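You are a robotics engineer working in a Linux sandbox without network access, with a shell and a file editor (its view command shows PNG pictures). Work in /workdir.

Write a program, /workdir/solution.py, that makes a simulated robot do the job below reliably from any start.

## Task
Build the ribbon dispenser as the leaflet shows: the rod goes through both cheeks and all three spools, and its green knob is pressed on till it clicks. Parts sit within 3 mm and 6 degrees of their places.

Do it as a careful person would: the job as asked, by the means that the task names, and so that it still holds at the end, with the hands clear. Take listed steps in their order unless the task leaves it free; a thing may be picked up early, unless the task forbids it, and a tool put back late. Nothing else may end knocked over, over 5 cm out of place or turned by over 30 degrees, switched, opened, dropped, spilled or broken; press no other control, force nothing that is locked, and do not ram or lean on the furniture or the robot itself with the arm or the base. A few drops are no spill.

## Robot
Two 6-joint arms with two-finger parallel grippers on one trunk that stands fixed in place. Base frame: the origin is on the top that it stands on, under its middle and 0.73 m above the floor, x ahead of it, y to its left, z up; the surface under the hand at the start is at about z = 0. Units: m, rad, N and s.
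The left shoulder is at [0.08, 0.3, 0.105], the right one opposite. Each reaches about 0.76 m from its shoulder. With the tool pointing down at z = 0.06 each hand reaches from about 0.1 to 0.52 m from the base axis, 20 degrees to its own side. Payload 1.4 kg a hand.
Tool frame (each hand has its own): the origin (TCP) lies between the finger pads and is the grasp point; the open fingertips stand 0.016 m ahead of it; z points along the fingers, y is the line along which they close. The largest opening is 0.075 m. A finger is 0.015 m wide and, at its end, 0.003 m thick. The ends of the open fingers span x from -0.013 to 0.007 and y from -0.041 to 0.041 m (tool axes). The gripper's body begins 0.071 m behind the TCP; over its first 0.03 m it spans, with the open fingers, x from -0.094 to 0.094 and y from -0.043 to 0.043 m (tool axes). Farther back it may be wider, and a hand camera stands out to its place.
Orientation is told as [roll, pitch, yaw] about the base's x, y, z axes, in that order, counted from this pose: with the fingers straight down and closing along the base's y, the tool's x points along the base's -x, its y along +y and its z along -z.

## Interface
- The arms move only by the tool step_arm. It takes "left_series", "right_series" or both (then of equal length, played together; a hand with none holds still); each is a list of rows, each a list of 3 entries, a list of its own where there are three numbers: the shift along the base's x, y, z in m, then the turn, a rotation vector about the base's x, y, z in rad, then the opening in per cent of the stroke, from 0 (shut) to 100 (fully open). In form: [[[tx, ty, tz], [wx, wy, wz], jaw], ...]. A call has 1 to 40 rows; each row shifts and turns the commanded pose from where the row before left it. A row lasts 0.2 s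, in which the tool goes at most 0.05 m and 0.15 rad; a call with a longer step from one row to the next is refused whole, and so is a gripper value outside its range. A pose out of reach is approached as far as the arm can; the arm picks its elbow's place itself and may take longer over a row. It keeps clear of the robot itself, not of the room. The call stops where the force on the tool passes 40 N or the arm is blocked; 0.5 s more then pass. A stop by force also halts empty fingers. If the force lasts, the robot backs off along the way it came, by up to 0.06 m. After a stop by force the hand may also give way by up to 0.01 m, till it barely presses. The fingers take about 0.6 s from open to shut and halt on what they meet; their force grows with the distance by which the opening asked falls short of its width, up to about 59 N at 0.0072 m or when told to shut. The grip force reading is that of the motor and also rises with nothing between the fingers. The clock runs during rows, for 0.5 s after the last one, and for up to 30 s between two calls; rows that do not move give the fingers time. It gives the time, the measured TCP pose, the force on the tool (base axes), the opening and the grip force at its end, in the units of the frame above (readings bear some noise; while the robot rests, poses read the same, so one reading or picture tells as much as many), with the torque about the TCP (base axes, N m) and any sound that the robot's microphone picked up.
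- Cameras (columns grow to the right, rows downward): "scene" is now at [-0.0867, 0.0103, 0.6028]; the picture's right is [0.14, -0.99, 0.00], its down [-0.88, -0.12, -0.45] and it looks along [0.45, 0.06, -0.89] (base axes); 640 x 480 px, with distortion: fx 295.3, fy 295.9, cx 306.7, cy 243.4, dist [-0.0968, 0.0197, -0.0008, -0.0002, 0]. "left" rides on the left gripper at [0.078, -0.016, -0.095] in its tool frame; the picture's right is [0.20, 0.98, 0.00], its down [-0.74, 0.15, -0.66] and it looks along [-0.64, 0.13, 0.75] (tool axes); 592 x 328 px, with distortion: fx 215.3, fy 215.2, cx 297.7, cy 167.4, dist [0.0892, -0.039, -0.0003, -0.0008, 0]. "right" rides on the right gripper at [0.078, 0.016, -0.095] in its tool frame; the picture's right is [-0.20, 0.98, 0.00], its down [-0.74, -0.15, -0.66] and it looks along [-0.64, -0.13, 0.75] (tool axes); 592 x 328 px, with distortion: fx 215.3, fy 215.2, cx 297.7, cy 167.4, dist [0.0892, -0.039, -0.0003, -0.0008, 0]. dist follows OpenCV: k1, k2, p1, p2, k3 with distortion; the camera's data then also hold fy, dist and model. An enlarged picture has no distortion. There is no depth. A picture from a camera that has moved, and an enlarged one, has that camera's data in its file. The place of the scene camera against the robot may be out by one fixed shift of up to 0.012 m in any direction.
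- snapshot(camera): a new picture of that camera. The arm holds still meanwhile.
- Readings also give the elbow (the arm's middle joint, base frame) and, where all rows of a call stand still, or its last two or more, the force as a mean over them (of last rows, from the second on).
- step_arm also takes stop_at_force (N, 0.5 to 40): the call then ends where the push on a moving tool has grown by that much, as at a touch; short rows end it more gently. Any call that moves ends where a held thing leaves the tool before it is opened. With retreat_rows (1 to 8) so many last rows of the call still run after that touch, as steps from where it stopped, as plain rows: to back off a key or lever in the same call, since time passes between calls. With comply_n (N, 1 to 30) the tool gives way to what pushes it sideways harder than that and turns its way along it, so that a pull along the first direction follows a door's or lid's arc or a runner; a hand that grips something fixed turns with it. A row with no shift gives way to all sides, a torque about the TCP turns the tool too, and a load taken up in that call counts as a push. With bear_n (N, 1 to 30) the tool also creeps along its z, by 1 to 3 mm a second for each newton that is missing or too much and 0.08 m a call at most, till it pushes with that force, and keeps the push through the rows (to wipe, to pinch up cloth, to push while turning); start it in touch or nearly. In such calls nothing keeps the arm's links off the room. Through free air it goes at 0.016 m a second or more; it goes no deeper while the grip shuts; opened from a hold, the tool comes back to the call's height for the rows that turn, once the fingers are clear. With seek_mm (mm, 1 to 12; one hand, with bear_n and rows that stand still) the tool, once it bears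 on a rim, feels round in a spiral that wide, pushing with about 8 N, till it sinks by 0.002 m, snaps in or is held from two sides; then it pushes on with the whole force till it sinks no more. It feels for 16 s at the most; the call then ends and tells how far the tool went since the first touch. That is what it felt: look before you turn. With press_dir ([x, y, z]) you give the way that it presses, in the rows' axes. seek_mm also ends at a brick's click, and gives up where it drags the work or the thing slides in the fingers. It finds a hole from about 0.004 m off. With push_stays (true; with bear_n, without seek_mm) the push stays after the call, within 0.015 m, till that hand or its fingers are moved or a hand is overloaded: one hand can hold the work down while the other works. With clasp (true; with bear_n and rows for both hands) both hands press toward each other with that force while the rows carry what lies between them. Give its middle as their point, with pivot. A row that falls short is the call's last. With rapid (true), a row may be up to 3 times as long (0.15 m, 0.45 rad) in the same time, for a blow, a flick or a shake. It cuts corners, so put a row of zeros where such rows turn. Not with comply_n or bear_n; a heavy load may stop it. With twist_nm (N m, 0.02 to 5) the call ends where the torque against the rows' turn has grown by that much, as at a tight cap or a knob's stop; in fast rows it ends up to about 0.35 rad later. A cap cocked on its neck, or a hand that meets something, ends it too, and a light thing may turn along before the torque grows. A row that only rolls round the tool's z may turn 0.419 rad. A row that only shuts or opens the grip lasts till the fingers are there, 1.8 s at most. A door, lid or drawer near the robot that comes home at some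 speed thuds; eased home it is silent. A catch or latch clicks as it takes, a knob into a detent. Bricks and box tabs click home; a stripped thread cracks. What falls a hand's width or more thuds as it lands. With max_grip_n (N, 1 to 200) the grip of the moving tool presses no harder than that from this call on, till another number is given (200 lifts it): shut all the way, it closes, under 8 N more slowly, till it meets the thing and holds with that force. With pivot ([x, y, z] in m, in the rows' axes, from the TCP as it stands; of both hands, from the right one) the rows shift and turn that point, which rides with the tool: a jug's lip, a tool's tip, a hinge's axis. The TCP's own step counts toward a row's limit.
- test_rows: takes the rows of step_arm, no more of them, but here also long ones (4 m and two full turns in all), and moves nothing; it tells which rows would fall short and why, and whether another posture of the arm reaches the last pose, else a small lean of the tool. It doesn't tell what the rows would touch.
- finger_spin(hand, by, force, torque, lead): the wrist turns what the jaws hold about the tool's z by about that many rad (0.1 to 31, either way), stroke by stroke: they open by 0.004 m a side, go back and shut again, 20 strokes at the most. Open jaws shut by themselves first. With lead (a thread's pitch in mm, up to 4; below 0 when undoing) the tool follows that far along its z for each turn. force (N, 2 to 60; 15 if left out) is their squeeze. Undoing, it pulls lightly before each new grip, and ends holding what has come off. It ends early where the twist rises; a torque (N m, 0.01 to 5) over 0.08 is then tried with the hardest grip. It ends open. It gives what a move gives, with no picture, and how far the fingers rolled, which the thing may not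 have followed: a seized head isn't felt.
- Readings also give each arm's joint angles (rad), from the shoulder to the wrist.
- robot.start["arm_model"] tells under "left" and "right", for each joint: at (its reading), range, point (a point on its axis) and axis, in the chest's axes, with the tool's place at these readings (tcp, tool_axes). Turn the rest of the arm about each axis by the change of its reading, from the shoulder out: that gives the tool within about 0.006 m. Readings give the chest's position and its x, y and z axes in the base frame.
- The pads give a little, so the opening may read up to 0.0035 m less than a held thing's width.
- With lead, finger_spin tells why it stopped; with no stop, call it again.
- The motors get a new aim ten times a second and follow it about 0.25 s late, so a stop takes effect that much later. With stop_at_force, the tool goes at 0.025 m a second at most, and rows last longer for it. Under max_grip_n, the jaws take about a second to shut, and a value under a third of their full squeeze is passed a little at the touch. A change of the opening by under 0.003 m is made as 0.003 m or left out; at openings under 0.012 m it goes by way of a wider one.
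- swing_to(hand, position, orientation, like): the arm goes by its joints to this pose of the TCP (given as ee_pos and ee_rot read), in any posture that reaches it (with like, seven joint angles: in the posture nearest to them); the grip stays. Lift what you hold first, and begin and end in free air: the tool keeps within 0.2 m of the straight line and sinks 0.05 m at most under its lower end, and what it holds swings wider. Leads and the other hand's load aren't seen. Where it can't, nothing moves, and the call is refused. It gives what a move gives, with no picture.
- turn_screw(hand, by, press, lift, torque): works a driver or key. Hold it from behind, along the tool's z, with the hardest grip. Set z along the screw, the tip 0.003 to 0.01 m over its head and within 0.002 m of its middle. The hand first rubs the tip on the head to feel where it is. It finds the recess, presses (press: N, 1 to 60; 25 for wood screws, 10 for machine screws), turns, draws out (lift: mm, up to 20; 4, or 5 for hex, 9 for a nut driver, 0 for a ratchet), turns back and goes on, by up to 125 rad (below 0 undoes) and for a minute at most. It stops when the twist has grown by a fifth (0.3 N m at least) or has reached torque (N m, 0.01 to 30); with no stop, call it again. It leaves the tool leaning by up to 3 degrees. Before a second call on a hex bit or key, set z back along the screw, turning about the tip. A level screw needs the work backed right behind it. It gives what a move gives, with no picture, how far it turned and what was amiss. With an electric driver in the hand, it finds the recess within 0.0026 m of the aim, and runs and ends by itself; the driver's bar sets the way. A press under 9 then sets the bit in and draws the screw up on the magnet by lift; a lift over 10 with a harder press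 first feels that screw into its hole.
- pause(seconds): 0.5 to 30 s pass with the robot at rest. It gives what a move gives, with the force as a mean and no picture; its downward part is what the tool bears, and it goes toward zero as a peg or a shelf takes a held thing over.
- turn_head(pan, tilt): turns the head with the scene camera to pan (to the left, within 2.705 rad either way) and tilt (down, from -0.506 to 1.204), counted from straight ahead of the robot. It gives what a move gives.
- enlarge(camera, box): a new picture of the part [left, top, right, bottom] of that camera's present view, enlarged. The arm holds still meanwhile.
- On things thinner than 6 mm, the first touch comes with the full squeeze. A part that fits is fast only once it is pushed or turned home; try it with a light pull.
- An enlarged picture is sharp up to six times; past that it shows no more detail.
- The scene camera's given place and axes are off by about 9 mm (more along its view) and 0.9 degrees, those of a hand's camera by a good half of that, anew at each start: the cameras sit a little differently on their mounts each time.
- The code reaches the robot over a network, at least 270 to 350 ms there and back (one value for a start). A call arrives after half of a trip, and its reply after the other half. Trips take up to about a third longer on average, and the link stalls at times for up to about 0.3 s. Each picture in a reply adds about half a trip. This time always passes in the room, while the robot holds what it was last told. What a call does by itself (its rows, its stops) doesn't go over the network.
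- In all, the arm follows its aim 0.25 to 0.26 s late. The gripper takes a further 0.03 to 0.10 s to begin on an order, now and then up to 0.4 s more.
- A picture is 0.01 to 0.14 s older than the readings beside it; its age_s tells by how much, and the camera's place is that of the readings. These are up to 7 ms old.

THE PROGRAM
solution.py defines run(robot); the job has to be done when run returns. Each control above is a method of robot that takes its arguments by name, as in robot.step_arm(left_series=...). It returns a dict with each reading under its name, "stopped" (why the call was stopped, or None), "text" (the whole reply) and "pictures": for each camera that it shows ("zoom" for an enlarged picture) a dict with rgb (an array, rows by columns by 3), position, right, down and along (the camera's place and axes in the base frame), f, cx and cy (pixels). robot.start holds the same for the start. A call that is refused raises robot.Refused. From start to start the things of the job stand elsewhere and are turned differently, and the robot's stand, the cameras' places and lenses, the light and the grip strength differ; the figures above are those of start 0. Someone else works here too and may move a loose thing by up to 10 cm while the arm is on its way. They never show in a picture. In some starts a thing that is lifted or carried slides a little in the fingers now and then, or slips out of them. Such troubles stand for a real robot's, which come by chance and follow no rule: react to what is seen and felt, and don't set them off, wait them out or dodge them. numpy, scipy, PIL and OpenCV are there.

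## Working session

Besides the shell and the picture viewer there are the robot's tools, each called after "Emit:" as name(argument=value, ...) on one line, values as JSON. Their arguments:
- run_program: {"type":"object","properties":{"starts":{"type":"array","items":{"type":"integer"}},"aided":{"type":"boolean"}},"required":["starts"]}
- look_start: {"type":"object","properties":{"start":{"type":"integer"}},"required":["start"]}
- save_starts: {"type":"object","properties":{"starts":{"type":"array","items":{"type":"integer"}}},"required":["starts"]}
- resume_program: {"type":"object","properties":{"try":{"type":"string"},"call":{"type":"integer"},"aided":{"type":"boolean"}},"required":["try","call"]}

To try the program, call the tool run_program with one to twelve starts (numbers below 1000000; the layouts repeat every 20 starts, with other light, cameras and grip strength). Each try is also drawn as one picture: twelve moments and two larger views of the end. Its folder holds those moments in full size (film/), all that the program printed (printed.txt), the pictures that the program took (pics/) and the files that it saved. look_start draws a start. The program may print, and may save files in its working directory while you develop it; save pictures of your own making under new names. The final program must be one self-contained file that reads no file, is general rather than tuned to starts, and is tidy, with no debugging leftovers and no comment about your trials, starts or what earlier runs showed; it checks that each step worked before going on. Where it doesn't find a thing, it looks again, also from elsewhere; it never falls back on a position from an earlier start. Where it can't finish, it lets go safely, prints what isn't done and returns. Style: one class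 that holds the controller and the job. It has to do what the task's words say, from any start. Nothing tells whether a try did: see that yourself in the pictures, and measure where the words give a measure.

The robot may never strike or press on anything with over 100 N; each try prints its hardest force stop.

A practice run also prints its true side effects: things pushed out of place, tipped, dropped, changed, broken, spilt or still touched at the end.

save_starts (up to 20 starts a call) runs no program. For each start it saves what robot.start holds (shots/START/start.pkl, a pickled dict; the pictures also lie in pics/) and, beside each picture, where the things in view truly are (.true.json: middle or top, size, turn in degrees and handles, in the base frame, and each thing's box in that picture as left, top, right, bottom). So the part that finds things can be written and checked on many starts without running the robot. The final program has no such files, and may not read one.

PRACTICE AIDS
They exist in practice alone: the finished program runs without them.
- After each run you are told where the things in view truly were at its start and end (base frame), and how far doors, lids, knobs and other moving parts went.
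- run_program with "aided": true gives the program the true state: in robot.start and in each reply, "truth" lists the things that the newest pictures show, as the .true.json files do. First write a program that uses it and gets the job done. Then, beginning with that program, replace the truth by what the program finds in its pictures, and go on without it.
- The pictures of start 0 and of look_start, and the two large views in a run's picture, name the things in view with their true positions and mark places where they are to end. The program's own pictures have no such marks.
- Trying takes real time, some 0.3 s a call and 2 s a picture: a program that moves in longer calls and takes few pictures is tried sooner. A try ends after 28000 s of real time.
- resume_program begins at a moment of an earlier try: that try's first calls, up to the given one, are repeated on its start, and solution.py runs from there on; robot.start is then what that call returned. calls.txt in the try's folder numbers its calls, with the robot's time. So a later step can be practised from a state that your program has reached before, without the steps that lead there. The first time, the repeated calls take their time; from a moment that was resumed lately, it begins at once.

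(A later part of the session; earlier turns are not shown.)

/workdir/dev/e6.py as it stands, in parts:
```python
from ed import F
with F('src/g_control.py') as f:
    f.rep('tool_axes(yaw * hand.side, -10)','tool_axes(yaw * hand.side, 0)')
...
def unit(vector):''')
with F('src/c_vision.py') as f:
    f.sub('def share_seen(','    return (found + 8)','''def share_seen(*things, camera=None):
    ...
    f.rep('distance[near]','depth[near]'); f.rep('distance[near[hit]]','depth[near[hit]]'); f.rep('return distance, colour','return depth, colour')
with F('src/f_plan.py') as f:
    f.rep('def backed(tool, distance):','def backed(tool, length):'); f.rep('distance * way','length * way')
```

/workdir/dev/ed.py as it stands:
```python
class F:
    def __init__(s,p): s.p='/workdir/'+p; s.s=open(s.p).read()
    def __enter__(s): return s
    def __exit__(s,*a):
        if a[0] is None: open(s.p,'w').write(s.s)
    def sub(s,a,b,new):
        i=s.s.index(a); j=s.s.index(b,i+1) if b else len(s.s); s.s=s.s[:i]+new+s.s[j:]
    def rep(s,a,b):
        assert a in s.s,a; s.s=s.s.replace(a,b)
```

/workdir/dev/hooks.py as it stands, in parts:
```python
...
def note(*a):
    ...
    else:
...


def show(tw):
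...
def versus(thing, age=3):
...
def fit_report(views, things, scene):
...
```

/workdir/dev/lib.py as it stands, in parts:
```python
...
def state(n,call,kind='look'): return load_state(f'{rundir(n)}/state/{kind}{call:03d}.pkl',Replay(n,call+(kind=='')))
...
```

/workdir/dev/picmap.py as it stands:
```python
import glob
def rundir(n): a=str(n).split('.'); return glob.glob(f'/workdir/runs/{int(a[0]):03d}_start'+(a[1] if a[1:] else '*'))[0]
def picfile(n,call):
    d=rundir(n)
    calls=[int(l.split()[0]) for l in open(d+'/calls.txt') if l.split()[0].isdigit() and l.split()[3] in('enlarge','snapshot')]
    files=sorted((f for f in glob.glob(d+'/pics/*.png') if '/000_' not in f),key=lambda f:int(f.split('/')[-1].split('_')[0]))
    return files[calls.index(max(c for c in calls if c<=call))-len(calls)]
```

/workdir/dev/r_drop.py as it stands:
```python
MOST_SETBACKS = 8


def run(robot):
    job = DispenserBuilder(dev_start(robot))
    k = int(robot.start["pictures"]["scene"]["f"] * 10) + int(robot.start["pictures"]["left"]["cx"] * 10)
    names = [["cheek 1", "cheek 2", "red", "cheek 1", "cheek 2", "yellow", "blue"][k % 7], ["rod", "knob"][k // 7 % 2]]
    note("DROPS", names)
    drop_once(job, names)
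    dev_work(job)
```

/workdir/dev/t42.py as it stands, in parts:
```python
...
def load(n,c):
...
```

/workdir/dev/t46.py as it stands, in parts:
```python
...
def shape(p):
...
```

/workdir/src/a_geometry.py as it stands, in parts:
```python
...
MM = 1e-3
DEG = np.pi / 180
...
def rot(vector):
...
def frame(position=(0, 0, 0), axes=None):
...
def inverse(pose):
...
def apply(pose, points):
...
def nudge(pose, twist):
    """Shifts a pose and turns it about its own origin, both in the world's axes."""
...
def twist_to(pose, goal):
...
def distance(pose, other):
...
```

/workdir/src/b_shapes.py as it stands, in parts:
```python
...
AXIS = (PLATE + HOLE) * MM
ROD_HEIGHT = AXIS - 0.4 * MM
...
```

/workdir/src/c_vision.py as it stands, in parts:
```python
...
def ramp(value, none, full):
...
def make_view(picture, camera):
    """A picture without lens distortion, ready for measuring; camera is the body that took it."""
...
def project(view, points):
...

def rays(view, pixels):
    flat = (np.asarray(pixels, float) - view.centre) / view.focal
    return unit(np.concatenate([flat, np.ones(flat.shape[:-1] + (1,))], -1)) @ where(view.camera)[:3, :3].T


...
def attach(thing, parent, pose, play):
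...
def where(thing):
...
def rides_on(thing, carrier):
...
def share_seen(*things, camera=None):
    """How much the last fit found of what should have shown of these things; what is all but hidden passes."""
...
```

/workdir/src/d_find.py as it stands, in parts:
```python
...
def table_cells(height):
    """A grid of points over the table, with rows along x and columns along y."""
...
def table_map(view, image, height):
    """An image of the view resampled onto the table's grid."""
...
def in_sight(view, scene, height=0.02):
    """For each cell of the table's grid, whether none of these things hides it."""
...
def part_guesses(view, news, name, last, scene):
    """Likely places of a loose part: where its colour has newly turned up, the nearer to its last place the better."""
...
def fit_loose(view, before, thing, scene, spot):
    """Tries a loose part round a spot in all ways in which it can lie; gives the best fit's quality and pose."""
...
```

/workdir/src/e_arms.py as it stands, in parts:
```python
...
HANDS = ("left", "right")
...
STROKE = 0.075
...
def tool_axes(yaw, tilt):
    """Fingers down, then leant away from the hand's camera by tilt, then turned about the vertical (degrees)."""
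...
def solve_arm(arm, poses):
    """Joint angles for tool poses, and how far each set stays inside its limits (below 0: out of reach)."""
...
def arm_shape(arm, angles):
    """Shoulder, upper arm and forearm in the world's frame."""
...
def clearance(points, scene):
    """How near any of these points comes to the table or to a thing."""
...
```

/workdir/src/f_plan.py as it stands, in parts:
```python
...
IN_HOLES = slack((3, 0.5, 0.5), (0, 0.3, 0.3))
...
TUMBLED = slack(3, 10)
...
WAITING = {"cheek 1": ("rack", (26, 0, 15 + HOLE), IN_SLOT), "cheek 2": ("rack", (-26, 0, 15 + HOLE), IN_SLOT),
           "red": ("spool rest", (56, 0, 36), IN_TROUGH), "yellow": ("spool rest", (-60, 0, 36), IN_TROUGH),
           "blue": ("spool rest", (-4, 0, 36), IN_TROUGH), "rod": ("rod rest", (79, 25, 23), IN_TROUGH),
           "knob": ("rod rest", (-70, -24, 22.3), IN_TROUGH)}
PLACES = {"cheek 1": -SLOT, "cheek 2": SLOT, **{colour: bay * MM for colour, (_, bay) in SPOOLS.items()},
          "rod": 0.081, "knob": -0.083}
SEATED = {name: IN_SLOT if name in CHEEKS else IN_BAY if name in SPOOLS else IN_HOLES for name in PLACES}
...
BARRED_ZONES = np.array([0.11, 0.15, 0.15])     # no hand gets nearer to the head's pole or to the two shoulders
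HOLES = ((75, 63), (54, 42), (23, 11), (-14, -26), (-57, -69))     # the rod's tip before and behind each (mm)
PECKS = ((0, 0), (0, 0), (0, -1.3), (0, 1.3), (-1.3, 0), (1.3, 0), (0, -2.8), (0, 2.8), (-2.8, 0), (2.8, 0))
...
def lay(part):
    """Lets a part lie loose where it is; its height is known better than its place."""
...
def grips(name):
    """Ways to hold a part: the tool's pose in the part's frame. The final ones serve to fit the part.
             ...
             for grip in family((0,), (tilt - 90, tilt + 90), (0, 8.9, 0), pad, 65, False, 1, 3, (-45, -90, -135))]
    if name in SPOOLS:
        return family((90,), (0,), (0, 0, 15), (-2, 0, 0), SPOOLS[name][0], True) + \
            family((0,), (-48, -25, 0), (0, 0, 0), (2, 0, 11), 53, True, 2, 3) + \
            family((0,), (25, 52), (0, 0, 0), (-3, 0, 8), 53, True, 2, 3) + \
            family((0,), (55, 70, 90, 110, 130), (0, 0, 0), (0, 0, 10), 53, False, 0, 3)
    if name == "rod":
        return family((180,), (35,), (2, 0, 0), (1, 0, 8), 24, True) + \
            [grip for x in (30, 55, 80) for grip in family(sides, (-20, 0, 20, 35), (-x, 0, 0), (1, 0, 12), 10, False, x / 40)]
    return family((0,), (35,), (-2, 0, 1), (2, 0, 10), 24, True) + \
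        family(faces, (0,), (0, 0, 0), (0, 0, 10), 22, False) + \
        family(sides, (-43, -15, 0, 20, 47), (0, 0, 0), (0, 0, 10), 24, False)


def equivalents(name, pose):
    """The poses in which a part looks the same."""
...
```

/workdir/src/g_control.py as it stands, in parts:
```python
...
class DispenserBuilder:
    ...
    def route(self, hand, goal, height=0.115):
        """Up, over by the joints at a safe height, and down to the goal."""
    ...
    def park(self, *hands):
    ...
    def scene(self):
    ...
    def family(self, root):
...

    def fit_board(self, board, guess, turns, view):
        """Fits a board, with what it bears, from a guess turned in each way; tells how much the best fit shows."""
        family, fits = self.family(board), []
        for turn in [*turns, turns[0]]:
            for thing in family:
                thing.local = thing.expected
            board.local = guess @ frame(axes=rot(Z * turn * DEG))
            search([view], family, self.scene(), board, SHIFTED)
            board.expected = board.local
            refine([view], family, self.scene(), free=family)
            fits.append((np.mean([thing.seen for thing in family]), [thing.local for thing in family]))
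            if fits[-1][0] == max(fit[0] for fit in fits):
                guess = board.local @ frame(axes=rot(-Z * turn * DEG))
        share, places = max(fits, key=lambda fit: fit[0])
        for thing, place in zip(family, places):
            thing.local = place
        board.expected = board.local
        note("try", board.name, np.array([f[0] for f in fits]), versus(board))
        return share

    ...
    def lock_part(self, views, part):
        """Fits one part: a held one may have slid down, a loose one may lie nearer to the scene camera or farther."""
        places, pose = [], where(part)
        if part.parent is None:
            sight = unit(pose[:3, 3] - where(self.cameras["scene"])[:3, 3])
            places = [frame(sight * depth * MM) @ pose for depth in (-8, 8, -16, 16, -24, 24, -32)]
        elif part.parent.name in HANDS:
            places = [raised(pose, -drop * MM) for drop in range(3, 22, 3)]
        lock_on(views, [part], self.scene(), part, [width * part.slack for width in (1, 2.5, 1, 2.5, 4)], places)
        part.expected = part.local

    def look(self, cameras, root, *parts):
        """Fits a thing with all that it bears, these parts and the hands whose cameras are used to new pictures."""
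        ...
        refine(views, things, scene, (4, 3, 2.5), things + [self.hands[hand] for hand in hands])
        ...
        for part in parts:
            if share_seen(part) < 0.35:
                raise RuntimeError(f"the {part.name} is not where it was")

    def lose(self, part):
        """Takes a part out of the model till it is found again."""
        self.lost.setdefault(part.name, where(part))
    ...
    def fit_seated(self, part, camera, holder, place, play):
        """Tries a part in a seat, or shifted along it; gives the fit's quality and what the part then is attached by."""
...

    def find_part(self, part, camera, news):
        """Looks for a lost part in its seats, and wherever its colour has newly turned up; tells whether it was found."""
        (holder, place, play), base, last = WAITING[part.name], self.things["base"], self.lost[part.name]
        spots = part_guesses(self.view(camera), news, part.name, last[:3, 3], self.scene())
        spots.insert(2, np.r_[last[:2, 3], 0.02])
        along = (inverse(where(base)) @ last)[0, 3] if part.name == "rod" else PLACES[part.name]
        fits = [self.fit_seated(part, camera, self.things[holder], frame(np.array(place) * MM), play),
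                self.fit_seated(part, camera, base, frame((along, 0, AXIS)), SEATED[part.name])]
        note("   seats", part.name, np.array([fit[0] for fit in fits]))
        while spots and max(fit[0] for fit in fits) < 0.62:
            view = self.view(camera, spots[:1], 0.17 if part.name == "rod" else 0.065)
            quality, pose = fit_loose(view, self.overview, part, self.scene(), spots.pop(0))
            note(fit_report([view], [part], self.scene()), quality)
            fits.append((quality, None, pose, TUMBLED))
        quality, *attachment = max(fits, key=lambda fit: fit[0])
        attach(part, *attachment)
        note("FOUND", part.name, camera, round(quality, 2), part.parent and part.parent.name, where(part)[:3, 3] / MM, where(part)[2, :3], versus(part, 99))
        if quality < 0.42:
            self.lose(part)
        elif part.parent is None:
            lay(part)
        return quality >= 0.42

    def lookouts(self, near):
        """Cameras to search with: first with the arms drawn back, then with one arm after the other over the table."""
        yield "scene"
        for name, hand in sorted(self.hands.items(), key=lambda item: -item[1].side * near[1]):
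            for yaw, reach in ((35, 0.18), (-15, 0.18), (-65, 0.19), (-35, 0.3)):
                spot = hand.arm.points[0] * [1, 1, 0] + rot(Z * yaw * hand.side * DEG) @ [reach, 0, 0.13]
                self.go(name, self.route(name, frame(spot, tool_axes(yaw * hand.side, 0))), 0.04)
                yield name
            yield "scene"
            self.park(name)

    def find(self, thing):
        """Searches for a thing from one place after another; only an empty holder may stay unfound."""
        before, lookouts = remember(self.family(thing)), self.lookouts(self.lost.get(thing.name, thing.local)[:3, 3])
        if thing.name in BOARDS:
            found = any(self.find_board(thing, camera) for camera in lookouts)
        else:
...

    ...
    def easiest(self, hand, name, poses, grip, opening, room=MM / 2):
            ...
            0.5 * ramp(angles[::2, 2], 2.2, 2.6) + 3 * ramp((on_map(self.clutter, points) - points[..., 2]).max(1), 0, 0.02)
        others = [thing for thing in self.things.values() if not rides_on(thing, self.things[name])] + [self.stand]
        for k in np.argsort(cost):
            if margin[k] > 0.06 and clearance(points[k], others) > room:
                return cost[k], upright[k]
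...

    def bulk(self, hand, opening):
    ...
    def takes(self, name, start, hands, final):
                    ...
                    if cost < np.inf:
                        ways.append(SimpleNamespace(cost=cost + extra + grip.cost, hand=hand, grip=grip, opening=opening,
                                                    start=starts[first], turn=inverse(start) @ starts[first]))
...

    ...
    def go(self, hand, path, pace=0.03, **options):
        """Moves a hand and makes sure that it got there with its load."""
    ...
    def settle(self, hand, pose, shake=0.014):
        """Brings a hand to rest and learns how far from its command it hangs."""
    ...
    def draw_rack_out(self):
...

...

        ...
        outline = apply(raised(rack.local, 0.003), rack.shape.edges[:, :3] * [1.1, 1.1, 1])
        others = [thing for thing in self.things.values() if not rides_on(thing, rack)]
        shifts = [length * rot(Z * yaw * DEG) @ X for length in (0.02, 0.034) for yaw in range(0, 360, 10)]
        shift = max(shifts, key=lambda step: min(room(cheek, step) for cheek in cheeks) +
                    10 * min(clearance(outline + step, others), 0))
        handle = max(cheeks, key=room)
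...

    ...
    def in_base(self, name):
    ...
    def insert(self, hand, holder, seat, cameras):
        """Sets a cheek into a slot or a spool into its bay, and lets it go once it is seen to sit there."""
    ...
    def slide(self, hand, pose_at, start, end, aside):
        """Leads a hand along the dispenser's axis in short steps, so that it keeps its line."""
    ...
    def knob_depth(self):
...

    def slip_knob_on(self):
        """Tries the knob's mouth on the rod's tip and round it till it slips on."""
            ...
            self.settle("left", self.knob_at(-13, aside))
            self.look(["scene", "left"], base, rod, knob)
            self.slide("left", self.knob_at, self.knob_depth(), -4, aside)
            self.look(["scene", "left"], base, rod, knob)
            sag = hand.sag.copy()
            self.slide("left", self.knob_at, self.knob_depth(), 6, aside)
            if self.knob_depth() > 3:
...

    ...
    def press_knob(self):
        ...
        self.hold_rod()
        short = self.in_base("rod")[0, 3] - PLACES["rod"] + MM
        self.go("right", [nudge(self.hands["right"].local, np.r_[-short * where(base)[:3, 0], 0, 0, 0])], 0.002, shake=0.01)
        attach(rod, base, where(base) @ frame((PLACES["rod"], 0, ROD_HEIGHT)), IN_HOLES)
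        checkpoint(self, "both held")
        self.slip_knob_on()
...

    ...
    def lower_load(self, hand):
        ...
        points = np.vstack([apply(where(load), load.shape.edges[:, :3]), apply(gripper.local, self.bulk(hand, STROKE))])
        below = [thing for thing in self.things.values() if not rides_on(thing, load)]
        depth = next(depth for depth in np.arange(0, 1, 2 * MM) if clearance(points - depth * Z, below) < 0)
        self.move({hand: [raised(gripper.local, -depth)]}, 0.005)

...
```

```bash
cd /workdir && python3 dev/v.py 2 640 44.207:p280,p290,p301,p312; grep -n "^def arm_shape" -A22 src/e_arms.py;  grep -n "^def stand_shape" -A12 src/b_shapes.py; grep -n "^def hand_shape" -A16 src/b_shapes.py; grep -n "^def clearance" -A12 src/*.py | cut -d- -f3-
```

```text
66:def arm_shape(arm, angles):
67-    """Shoulder, upper arm and forearm in the world's frame."""
68-    points = forward(arm, angles[None])[2][0] / MM
69-    points = [points[0] * [1, 1, 0], *points[1:5]]
70-    ball = 34 * np.vstack([np.eye(3), -np.eye(3)]) @ rot(Z * (heading(points[3] - points[0]) + np.pi / 4)).T
71-    return union(*[solid(np.vstack([a + ball, b + ball]), "other", False) for a, b in zip(points, points[1:])])
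72-
73-
74-def clearance(points, scene):
75-    """How near any of these points comes to the table or to a thing."""
76-    nearest = points[:, 2].min()
77-    for thing in scene:
78-        local = apply(inverse(where(thing)), points)
79-        for part in thing.shape.solids:
80-            near = local[np.linalg.norm(local - part.middle, axis=1) < part.radius + max(nearest, 0)]
81-            if len(near):
82-                nearest = min(nearest, (near @ part.planes[:, :3].T + part.planes[:, 3]).max(1).min())
83-    return nearest
87:def stand_shape(shoulders):
88-    """The plates under the two arms, of which only the inner ends are for fitting, and the pole of the head."""
89-    outline = mirrored([(36, 94), (30, 100), (36, -94), (30, -100)])
90-    plates = union(*[prism(point[:2] / MM + outline, 2, 0, 2, "grey") for point in shoulders])
91-    plates.edges = plates.edges[np.abs(plates.edges[:, 1]) < abs(shoulders[0][1]) - 0.07]
92-    foot = [(y, z) for _, y, z in ring(0, 53, 16)]
93-    pole = [(x, y, z) for back, z in ((0, 45), (-80, 450)) for x, y in rectangle(20, 20, back)]
94-    return union(plates, prism(foot, 2, 0, 12, "other", False), prism(rectangle(36, 36), 2, 0, 45, "other", False),
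95-                 solid(pole, "other", False),
96-                 *[prism(rectangle(40, 40, *point[:2] / MM), 2, 2, 150, "other", False) for point in shoulders])
97-
98-
99-def all_shapes():
68:def hand_shape(gap, camera):
69-    """Fingers, palm, wrist and camera in the tool's frame; only the fingertips' outline is for fitting."""
70-    sections = ((16, -2.9, 7.7, 2.0), (10, -8.8, 8.7, 2.9), (-5, -20.8, 8.4, 5.2), (-28, -36.2, 9.5, 12.3),
71-                (-58, -60, 10, 24.4))
72-    cube = apply(camera, [(x * MM, y * MM, z * MM) for x, y in rectangle(13, 13) for z in (-26, -1)]) / MM
73-    stalk = [end + [0, y, z] for y, z in rectangle(6, 6) for end in (cube.mean(0), np.array([-44, 0, -120]))]
74-    parts = [prism(rectangle(47, max(gap / 2 / MM + 25, 43), -37), 2, -85, -58, "black", False),
75-             prism(rectangle(30, 30, -44), 2, -200, -85, "black", False),
76-             solid(cube, "black", False), solid(stalk, "black", False)]
77-    for side in (1, -1):
78-        for pair in zip(sections, sections[1:]):
79-            piece = solid([(x, side * (gap / 2 / MM + y), z)
80-                           for z, low, high, thick in pair for x in (low, high) for y in (0, thick)], "black")
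81-            lengthwise = (np.abs(piece.edges[:, 5]) > 0.1) | (piece.edges[:, 2] > 15.9 * MM)
82-            piece.edges = piece.edges[lengthwise & (piece.edges[:, 2] > -28 * MM)]
83-            parts.append(piece)
84-    return union(*parts)
src/e_arms.py:74:def clearance(points, scene):
    """How near any of these points comes to the table or to a thing."""
    nearest = points[:, 2].min()
    for thing in scene:
        local = apply(inverse(where(thing)), points)
        for part in thing.shape.solids:
            near = local[np.linalg.norm(local - part.middle, axis=1) < part.radius + max(nearest, 0)]
            if len(near):
                nearest = min(nearest, (near @ part.planes[:, :3].T + part.planes[:, 3]).max(1).min())
    return nearest
```

View /workdir/my/a.png

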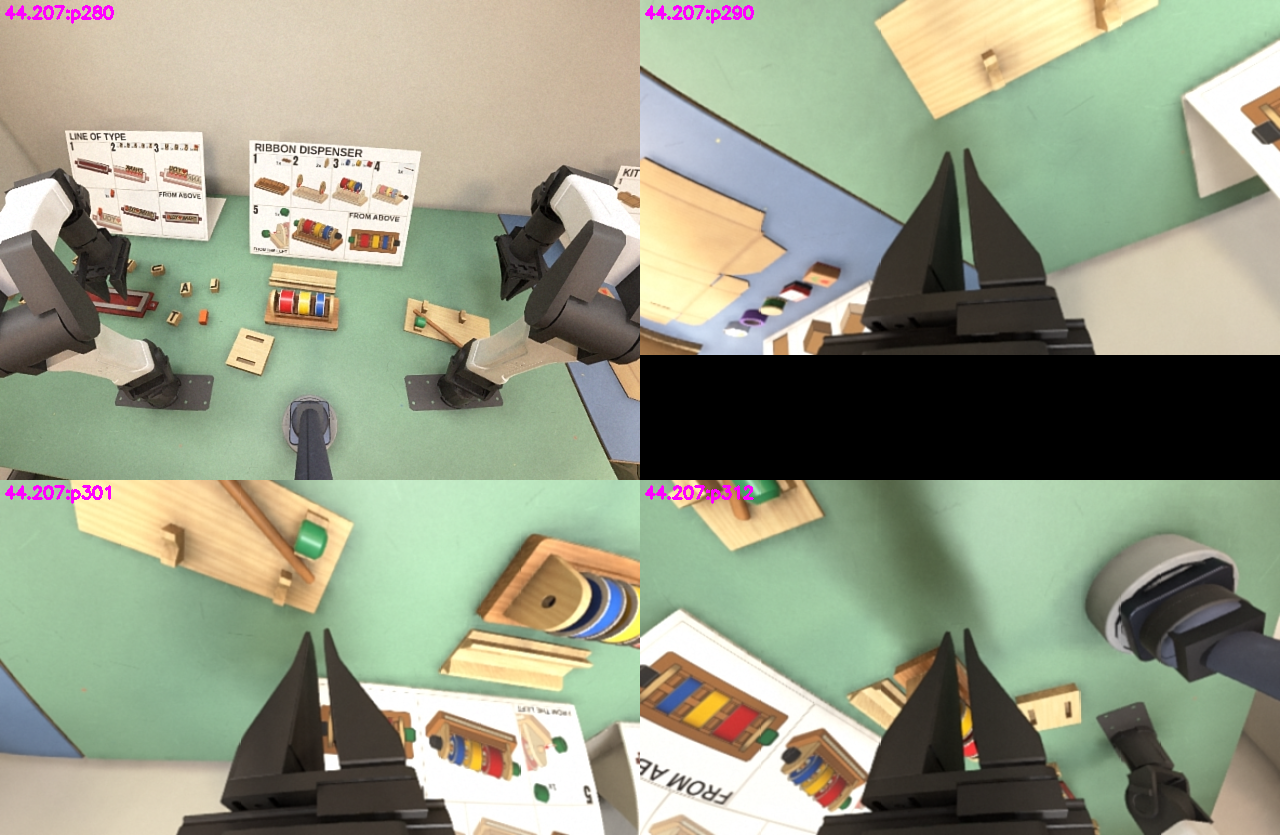

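```bash
cd /workdir/dev && grep -E "^\[(43[5-9]|44[01]) " ../runs/044_start213/log.txt | grep test | cut -c1-220 | head -3; cat > t85.py <<'E'
from lib import *
j=state('44.213',441,''); h=j.hands['right']
for z in (0.11,0.13,0.16):
  for tilt in (-15,-25,-35):
    print(z,tilt,solve_arm(h.arm,[frame(h.arm.points[0]*[1,1,0]+[r,0,z],tool_axes(0,tilt)) for r in (.15,.17,.19,.21,.24,.27,.3)])[1])
name='knob'; p=where(j.things[name]); others=[t for t in j.things.values() if t.name!=name]+[j.stand]
starts=np.array(equivalents(name,p))
for gi,g in enumerate(j.grips[name]):
    tools=starts@g.pose; m=solve_arm(j.hands['left'].arm,tools)[1]
    for k in np.flatnonzero(m>0.05):
        t=tools[k]; lean=np.arcsin(abs(t[2,1]))/DEG; tilt=np.arctan2(-t[2,0],-t[2,2])/DEG
        if lean<30 and abs(tilt)<70: print(gi,k,'m%.2f lean %.0f tilt %.0f'%(m[k],lean,tilt),t[:3,2],[round(clearance(apply(t,j.bulk('left',o)),others)/MM,1) for o in (.032,.046)])
E
python3 t85.py
```

```text
[440 689]   test right hand would fall short: row 5, 7 (row 5: the arm would meet the robot's body; short by 0.005 m and 0.017 rad; no clear posture reaches the last pose from here; it does with the tool turned by [-0
0.11 -15 [ 0.09  0.1   0.09  0.08  0.05  0.01 -0.05]
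0.11 -25 [ 0.   -0.01 -0.02 -0.05 -0.09 -0.15 -0.24]
0.11 -35 [-0.09 -0.11 -0.14 -0.17 -0.23 -0.31 -0.43]
0.13 -15 [ 0.01  0.02  0.01  0.   -0.02 -0.07 -0.13]
0.13 -25 [-0.08 -0.09 -0.1  -0.12 -0.17 -0.23 -0.32]
0.13 -35 [-0.16 -0.18 -0.21 -0.24 -0.3  -0.39 -0.52]
0.16 -15 [-0.11 -0.1  -0.11 -0.12 -0.14 -0.19 -0.26]
0.16 -25 [-0.2  -0.2  -0.22 -0.24 -0.29 -0.35 -0.46]
0.16 -35 [-0.28 -0.3  -0.32 -0.36 -0.42 -0.51 -0.68]
11 3 m0.14 lean 30 tilt 20 [-0.39 -0.43 -0.81] [np.float64(-4.2), np.float64(-7.7)]
12 0 m1.19 lean 0 tilt 47 [ 0.15 -0.72 -0.68] [np.float64(-23.1), np.float64(-24.2)]
12 1 m1.22 lean 10 tilt 47 [ 0.04 -0.74 -0.67] [np.float64(-9.8), np.float64(-14.2)]
12 2 m1.25 lean 20 tilt 47 [-0.07 -0.77 -0.64] [np.float64(-4.1), np.float64(-8.7)]
12 3 m1.17 lean 30 tilt 47 [-0.18 -0.79 -0.59] [np.float64(-5.4), np.float64(-8.9)]
12 34 m1.12 lean 20 tilt 47 [ 0.38 -0.67 -0.64] [np.float64(-24.8), np.float64(-25.1)]
12 35 m1.16 lean 10 tilt 47 [ 0.27 -0.69 -0.67] [np.float64(-26.9), np.float64(-28.0)]
```

```bash
cd /workdir/dev && cat > e.py <<'E'
from ed import F
with F('src/c_vision.py') as f:
    f.rep('''def rays(view, pixels):''','''def shows(view, point):
    pixel = project(view, point)
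    return apply(inverse(where(view.camera)), point)[2] > 0.05 and (pixel > 0).all() and (pixel < view.size).all()


def rays(view, pixels):''')
with F('src/f_plan.py') as f:
    f.rep('''            [grip for x in (30, 55, 80) for grip in family(sides, (-20, 0, 20, 35), (-x, 0, 0), (1, 0, 12), 10, False, x / 40)]
''','''            [grip for x in (30, 55, 80, 110, 140)
             for grip in family(sides, (-20, 0, 20, 35), (-x, 0, 0), (1, 0, 12), 10, False, x / 40)]
''')
    f.rep('''        family(faces, (0,), (0, 0, 0), (0, 0, 10), 22, False) + \\
        family(sides, (-43, -15, 0, 20, 47), (0, 0, 0), (0, 0, 10), 24, False)
''','''        [grip for yaws, tilts, width in ((faces, (0,), 22), (sides, (-43, -15, 0, 20, 47), 24))
         for pad, cost in ((10, 0), (12.5, 0.7)) for grip in family(yaws, tilts, (0, 0, 0), (0, 0, pad), width, False, cost)]
''')
with F('src/g_control.py') as f:
    f.rep('elif part.parent.name in HANDS:','elif any(part.parent is hand for hand in self.hands.values()):')
    f.rep('''            if share_seen(part) < 0.35:
                raise RuntimeError(f"the {part.name} is not where it was")
''','''            if share_seen(part) < 0.35:
                if part.parent is not None and all(hand.load is not part for hand in self.hands.values()):
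                    self.lose(part)
                raise RuntimeError(f"the {part.name} is not where it was")
''')
    f.sub('    def find_part(','    def find(self','''    def find_part(self, part, camera, news):
        """Looks for a lost part in its seats, and wherever its colour has newly turned up; tells whether it was found.

        The farther from its last place it seems to lie, the surer the fit has to be."""
        (holder, place, play), last, whole = WAITING[part.name], self.lost[part.name], self.view(camera)
        along = (inverse(where(self.things["base"])) @ last)[0, 3] if part.name == "rod" else PLACES[part.name]
        seats = [(self.things[holder], frame(np.array(place) * MM), play),
                 (self.things["base"], frame((along, 0, AXIS)), SEATED[part.name])]
        spots = part_guesses(whole, news, part.name, last[:3, 3], self.scene())
        spots.insert(2, np.r_[last[:2, 3], 0.02])
        fits = [self.fit_seated(part, camera, *seat) for seat in seats if shows(whole, (where(seat[0]) @ seat[1])[:3, 3])]
        note("   seats", part.name, np.array([fit[0] for fit in fits]))
        for spot in spots:
            if shows(whole, spot) and all(fit[0] < 0.62 for fit in fits):
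                view = self.view(camera, [spot], 0.17 if part.name == "rod" else 0.065)
                quality, pose = fit_loose(view, self.overview, part, self.scene(), spot)
                note(fit_report([view], [part], self.scene()), quality)
                fits.append((quality - 0.17 * ramp(distance(pose, last), 0.2, 0.32), None, pose, TUMBLED))
        if all(fit[0] < 0.42 for fit in fits):
            note("FOUND nothing", part.name, camera, np.array([fit[0] for fit in fits]))
            self.lose(part)
            return False
        attach(part, *max(fits, key=lambda fit: fit[0])[1:])
        note("FOUND", part.name, camera, round(max(fit[0] for fit in fits), 2), part.parent and part.parent.name, where(part)[:3, 3] / MM, where(part)[2, :3], versus(part, 99))
        if part.parent is None:
            lay(part)
        return True

    def lookouts(self, near):
        """Cameras to search with: first with the arms drawn back, then with one arm after the other over the table."""
        yield "scene"
        for name, hand in sorted(self.hands.items(), key=lambda item: -item[1].side * near[1]):
            for swing, reach, yaw, cameras in LOOKOUTS:
                spot = hand.arm.points[0] * [1, 1, 0] + rot(Z * swing * hand.side * DEG) @ [reach, 0, 0.13]
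                self.go(name, self.route(name, frame(spot, tool_axes(yaw * hand.side, 0))), 0.04)
                yield from (name, "scene")[:cameras]
            self.park(name)

''')
    f.rep('''                        ways.append(SimpleNamespace(cost=cost + extra + grip.cost,''','''                        shut = clearance(apply(starts[first] @ grip.pose, self.bulk(hand, grip.width)), self.apart_from(name))
                        cost += 1.5 * ramp(shut, 2 * MM, -MM)
                        ways.append(SimpleNamespace(cost=cost + extra + grip.cost,''')
    f.rep('''        others = [thing for thing in self.things.values() if not rides_on(thing, self.things[name])] + [self.stand]
''','')
    f.rep('clearance(points[k], others) > room','clearance(points[k], self.apart_from(name)) > room')
    f.rep('''    def fit_board(self''','''    def apart_from(self, name):
        """What a thing, or the hand that takes it, could run into."""
        return [thing for thing in self.things.values() if not rides_on(thing, self.things[name])] + [self.stand]

    def fit_board(self''')
    f.rep('''        others = [thing for thing in self.things.values() if not rides_on(thing, rack)]
''','')
    f.rep('clearance(outline + step, others)','clearance(outline + step, self.apart_from("rack"))')
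    f.rep('''        below = [thing for thing in self.things.values() if not rides_on(thing, load)]
''','''        below = self.apart_from(load.name)
''')
    f.rep('''        short = self.in_base("rod")[0, 3] - PLACES["rod"] + MM
        self.go("right", [nudge(self.hands["right"].local, np.r_[-short * where(base)[:3, 0], 0, 0, 0])], 0.002, shake=0.01)
        attach(rod, base, where(base) @ frame((PLACES["rod"], 0, ROD_HEIGHT)), IN_HOLES)
''','''        self.keep_rod_home()
''')
    f.rep('''    def slip_knob_on(self):''','''    def keep_rod_home(self):
        """Brings the rod's head up against its cheek, so that the tip stands out as far as it can."""
        base, short = self.things["base"], self.in_base("rod")[0, 3] - PLACES["rod"] + MM
        self.settle("right", frame(-short * where(base)[:3, 0]) @ self.hands["right"].local, 0.01)
        attach(self.things["rod"], base, where(base) @ frame((PLACES["rod"], 0, ROD_HEIGHT)), IN_HOLES)

    def slip_knob_on(self):''')
    f.rep('''            self.look(["scene", "left"], base, rod, knob)
            self.slide("left", self.knob_at, self.knob_depth(), -4, aside)
''','''            self.look(["scene", "left"], base, rod, knob)
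            if self.in_base("rod")[0, 3] > PLACES["rod"] + MM:
                self.keep_rod_home()
            self.slide("left", self.knob_at, self.knob_depth(), -4, aside)
''')
with F('src/f_plan.py') as f:
    f.rep('''HOLES = (''','''LOOKOUTS = ((40, 0.17, -55, 1), (-15, 0.18, -15, 1), (-50, 0.17, 45, 2), (-65, 0.19, -65, 1), (-35, 0.3, -35, 2))
HOLES = (''')
E
python3 e.py; grep -n "^ROD\b\|ROD, \|ROD =" ../src/*.py | head -3; cat > t85.py <<'E'
from lib import *
j=state('44.213',441,'')
ims=[]
for name,h in j.hands.items():
  tot=0
  for swing,reach,yaw,_ in LOOKOUTS:
    spot = h.arm.points[0] * [1, 1, 0] + rot(Z * swing * h.side * DEG) @ [reach, 0, 0.13]; pose=frame(spot, tool_axes(yaw * h.side, 0))
    a,m=solve_arm(h.arm,[pose]); print(a,m, (np.linalg.norm((apply(pose,j.bulk(name,STROKE))-h.arm.points[0])[:,:2],axis=1)).min())
    h.local=pose; h.links.shape=arm_shape(h.arm,a[0]); v=make_view(j.cameras[name].picture,j.cameras[name])
    vis=table_map(v,np.ones(v.rgb.shape[:2],np.float32),0.02)*in_sight(v,[h,h.links,j.stand])
    d=np.linalg.norm(table_cells(0.02)-where(j.cameras[name])[:3,3],axis=-1); vis=vis*ramp(d,0.5,0.2); ims.append(vis[::-1,::-1]); tot=np.maximum(tot,vis)
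  ims.append(tot[::-1,::-1])
cv2.imwrite('/workdir/my/a.png',np.uint8(255*np.vstack([np.hstack([np.pad(i,1,constant_values=1) for i in ims[k:k+3]]) for k in(6,9)])))
E
python3 t85.py
```

```text
../src/b_shapes.py:11:ROD = 163.0 * MM     # from the middle of the head to the tip
../src/g_control.py:817:        place = frame((tip * MM + ROD, 0, AXIS + 2.2 * MM), swing @ self.hands["right"].roll)
../src/g_control.py:871:            self.hands["right"].roll = self.fetch("rod", frame((0.088 + ROD, 0, AXIS)), ["right"])[1][:3, :3]
[[-0.44 -0.39  2.11  1.41  1.57 -1.4 ]] [0.12] 0.10286856110628675
[[ 0.26 -0.18  1.97  1.35  1.57  0.  ]] [0.18] 0.06775003273404162
[[ 0.61 -0.39  2.11  1.41  1.57  1.4 ]] [0.12] 0.10286856110628674
[[ 1.13 -0.14  1.94  1.35  1.57  0.  ]] [0.19] 0.07772079441068037
[[0.61 0.28 1.49 1.38 1.57 0.  ]] [0.16] 0.18760470760571563
[[-0.44 -0.39  2.11  1.41  1.57 -1.4 ]] [0.12] 0.10286856110628677
[[ 0.26 -0.18  1.97  1.35  1.57 -0.  ]] [0.18] 0.05955438532654986
[[ 0.61 -0.39  2.11  1.41  1.57  1.4 ]] [0.12] 0.10286856110628674
[[ 1.13 -0.15  1.94  1.35  1.57 -0.  ]] [0.19] 0.06948981429755706
[[ 0.61  0.28  1.49  1.38  1.57 -0.  ]] [0.16] 0.17925411729009916
```

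View /workdir/my/a.png

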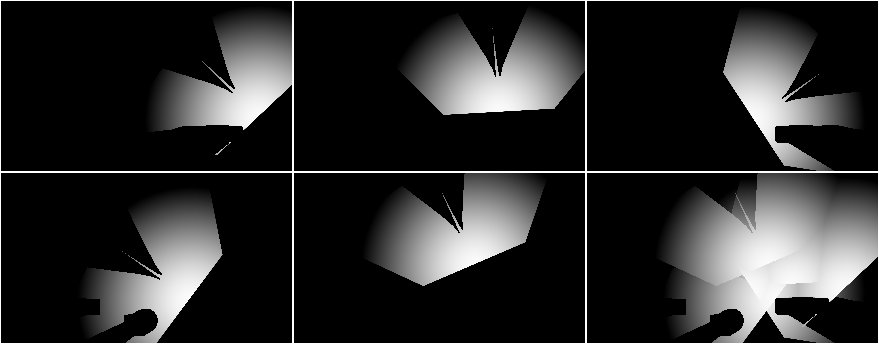

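```bash
cd /workdir/dev && cat > t86.py <<'E'
from lib import *
for a in sys.argv[1:]:
    n,c=a.split(':'); j=state(n,int(c)); a_,k=j.extra
    before={p.name:where(p) for p in a_[2:]}
    t=time.time(); j.look(*a_,**k); print(time.time()-t,[show(twist_to(before[p.name],where(p))) for p in a_[2:]])
E
python3 t86.py 44.212:121; cd .. && python3 dev/build.py dev/r_drop.py
```

```text
   lock base [440, 439]
   lock left hand [434, 433, 124]
   lock right hand [238, 173, 148]
   lock cheek 2 [329, 199, 198, 195, 195, 194, 138]
  fit s121,l122,r123 base:93,84,82 c1:87,93,91 c2:67,70,94
   hand left (4.5 9.5 5.2 | 0.4 0.1 0.1) error (11.3 21.4 -10.1 | 6.0 1.8 -3.2) [1.138, 0.346, 1.459, 1.173, 1.723, 1.201] 8.0
   hand right (2.7 -0.3 1.1 | -0.0 -0.7 0.0) error (-2.0 -0.6 3.4 | 3.3 2.8 -3.2) [0.122, -0.222, 2.056, 1.306, 1.206, -1.695] 4.4
3.7126576900482178 ['(4.2 9.4 -2.0 | 0.7 0.4 0.1)']
2317 lines
```

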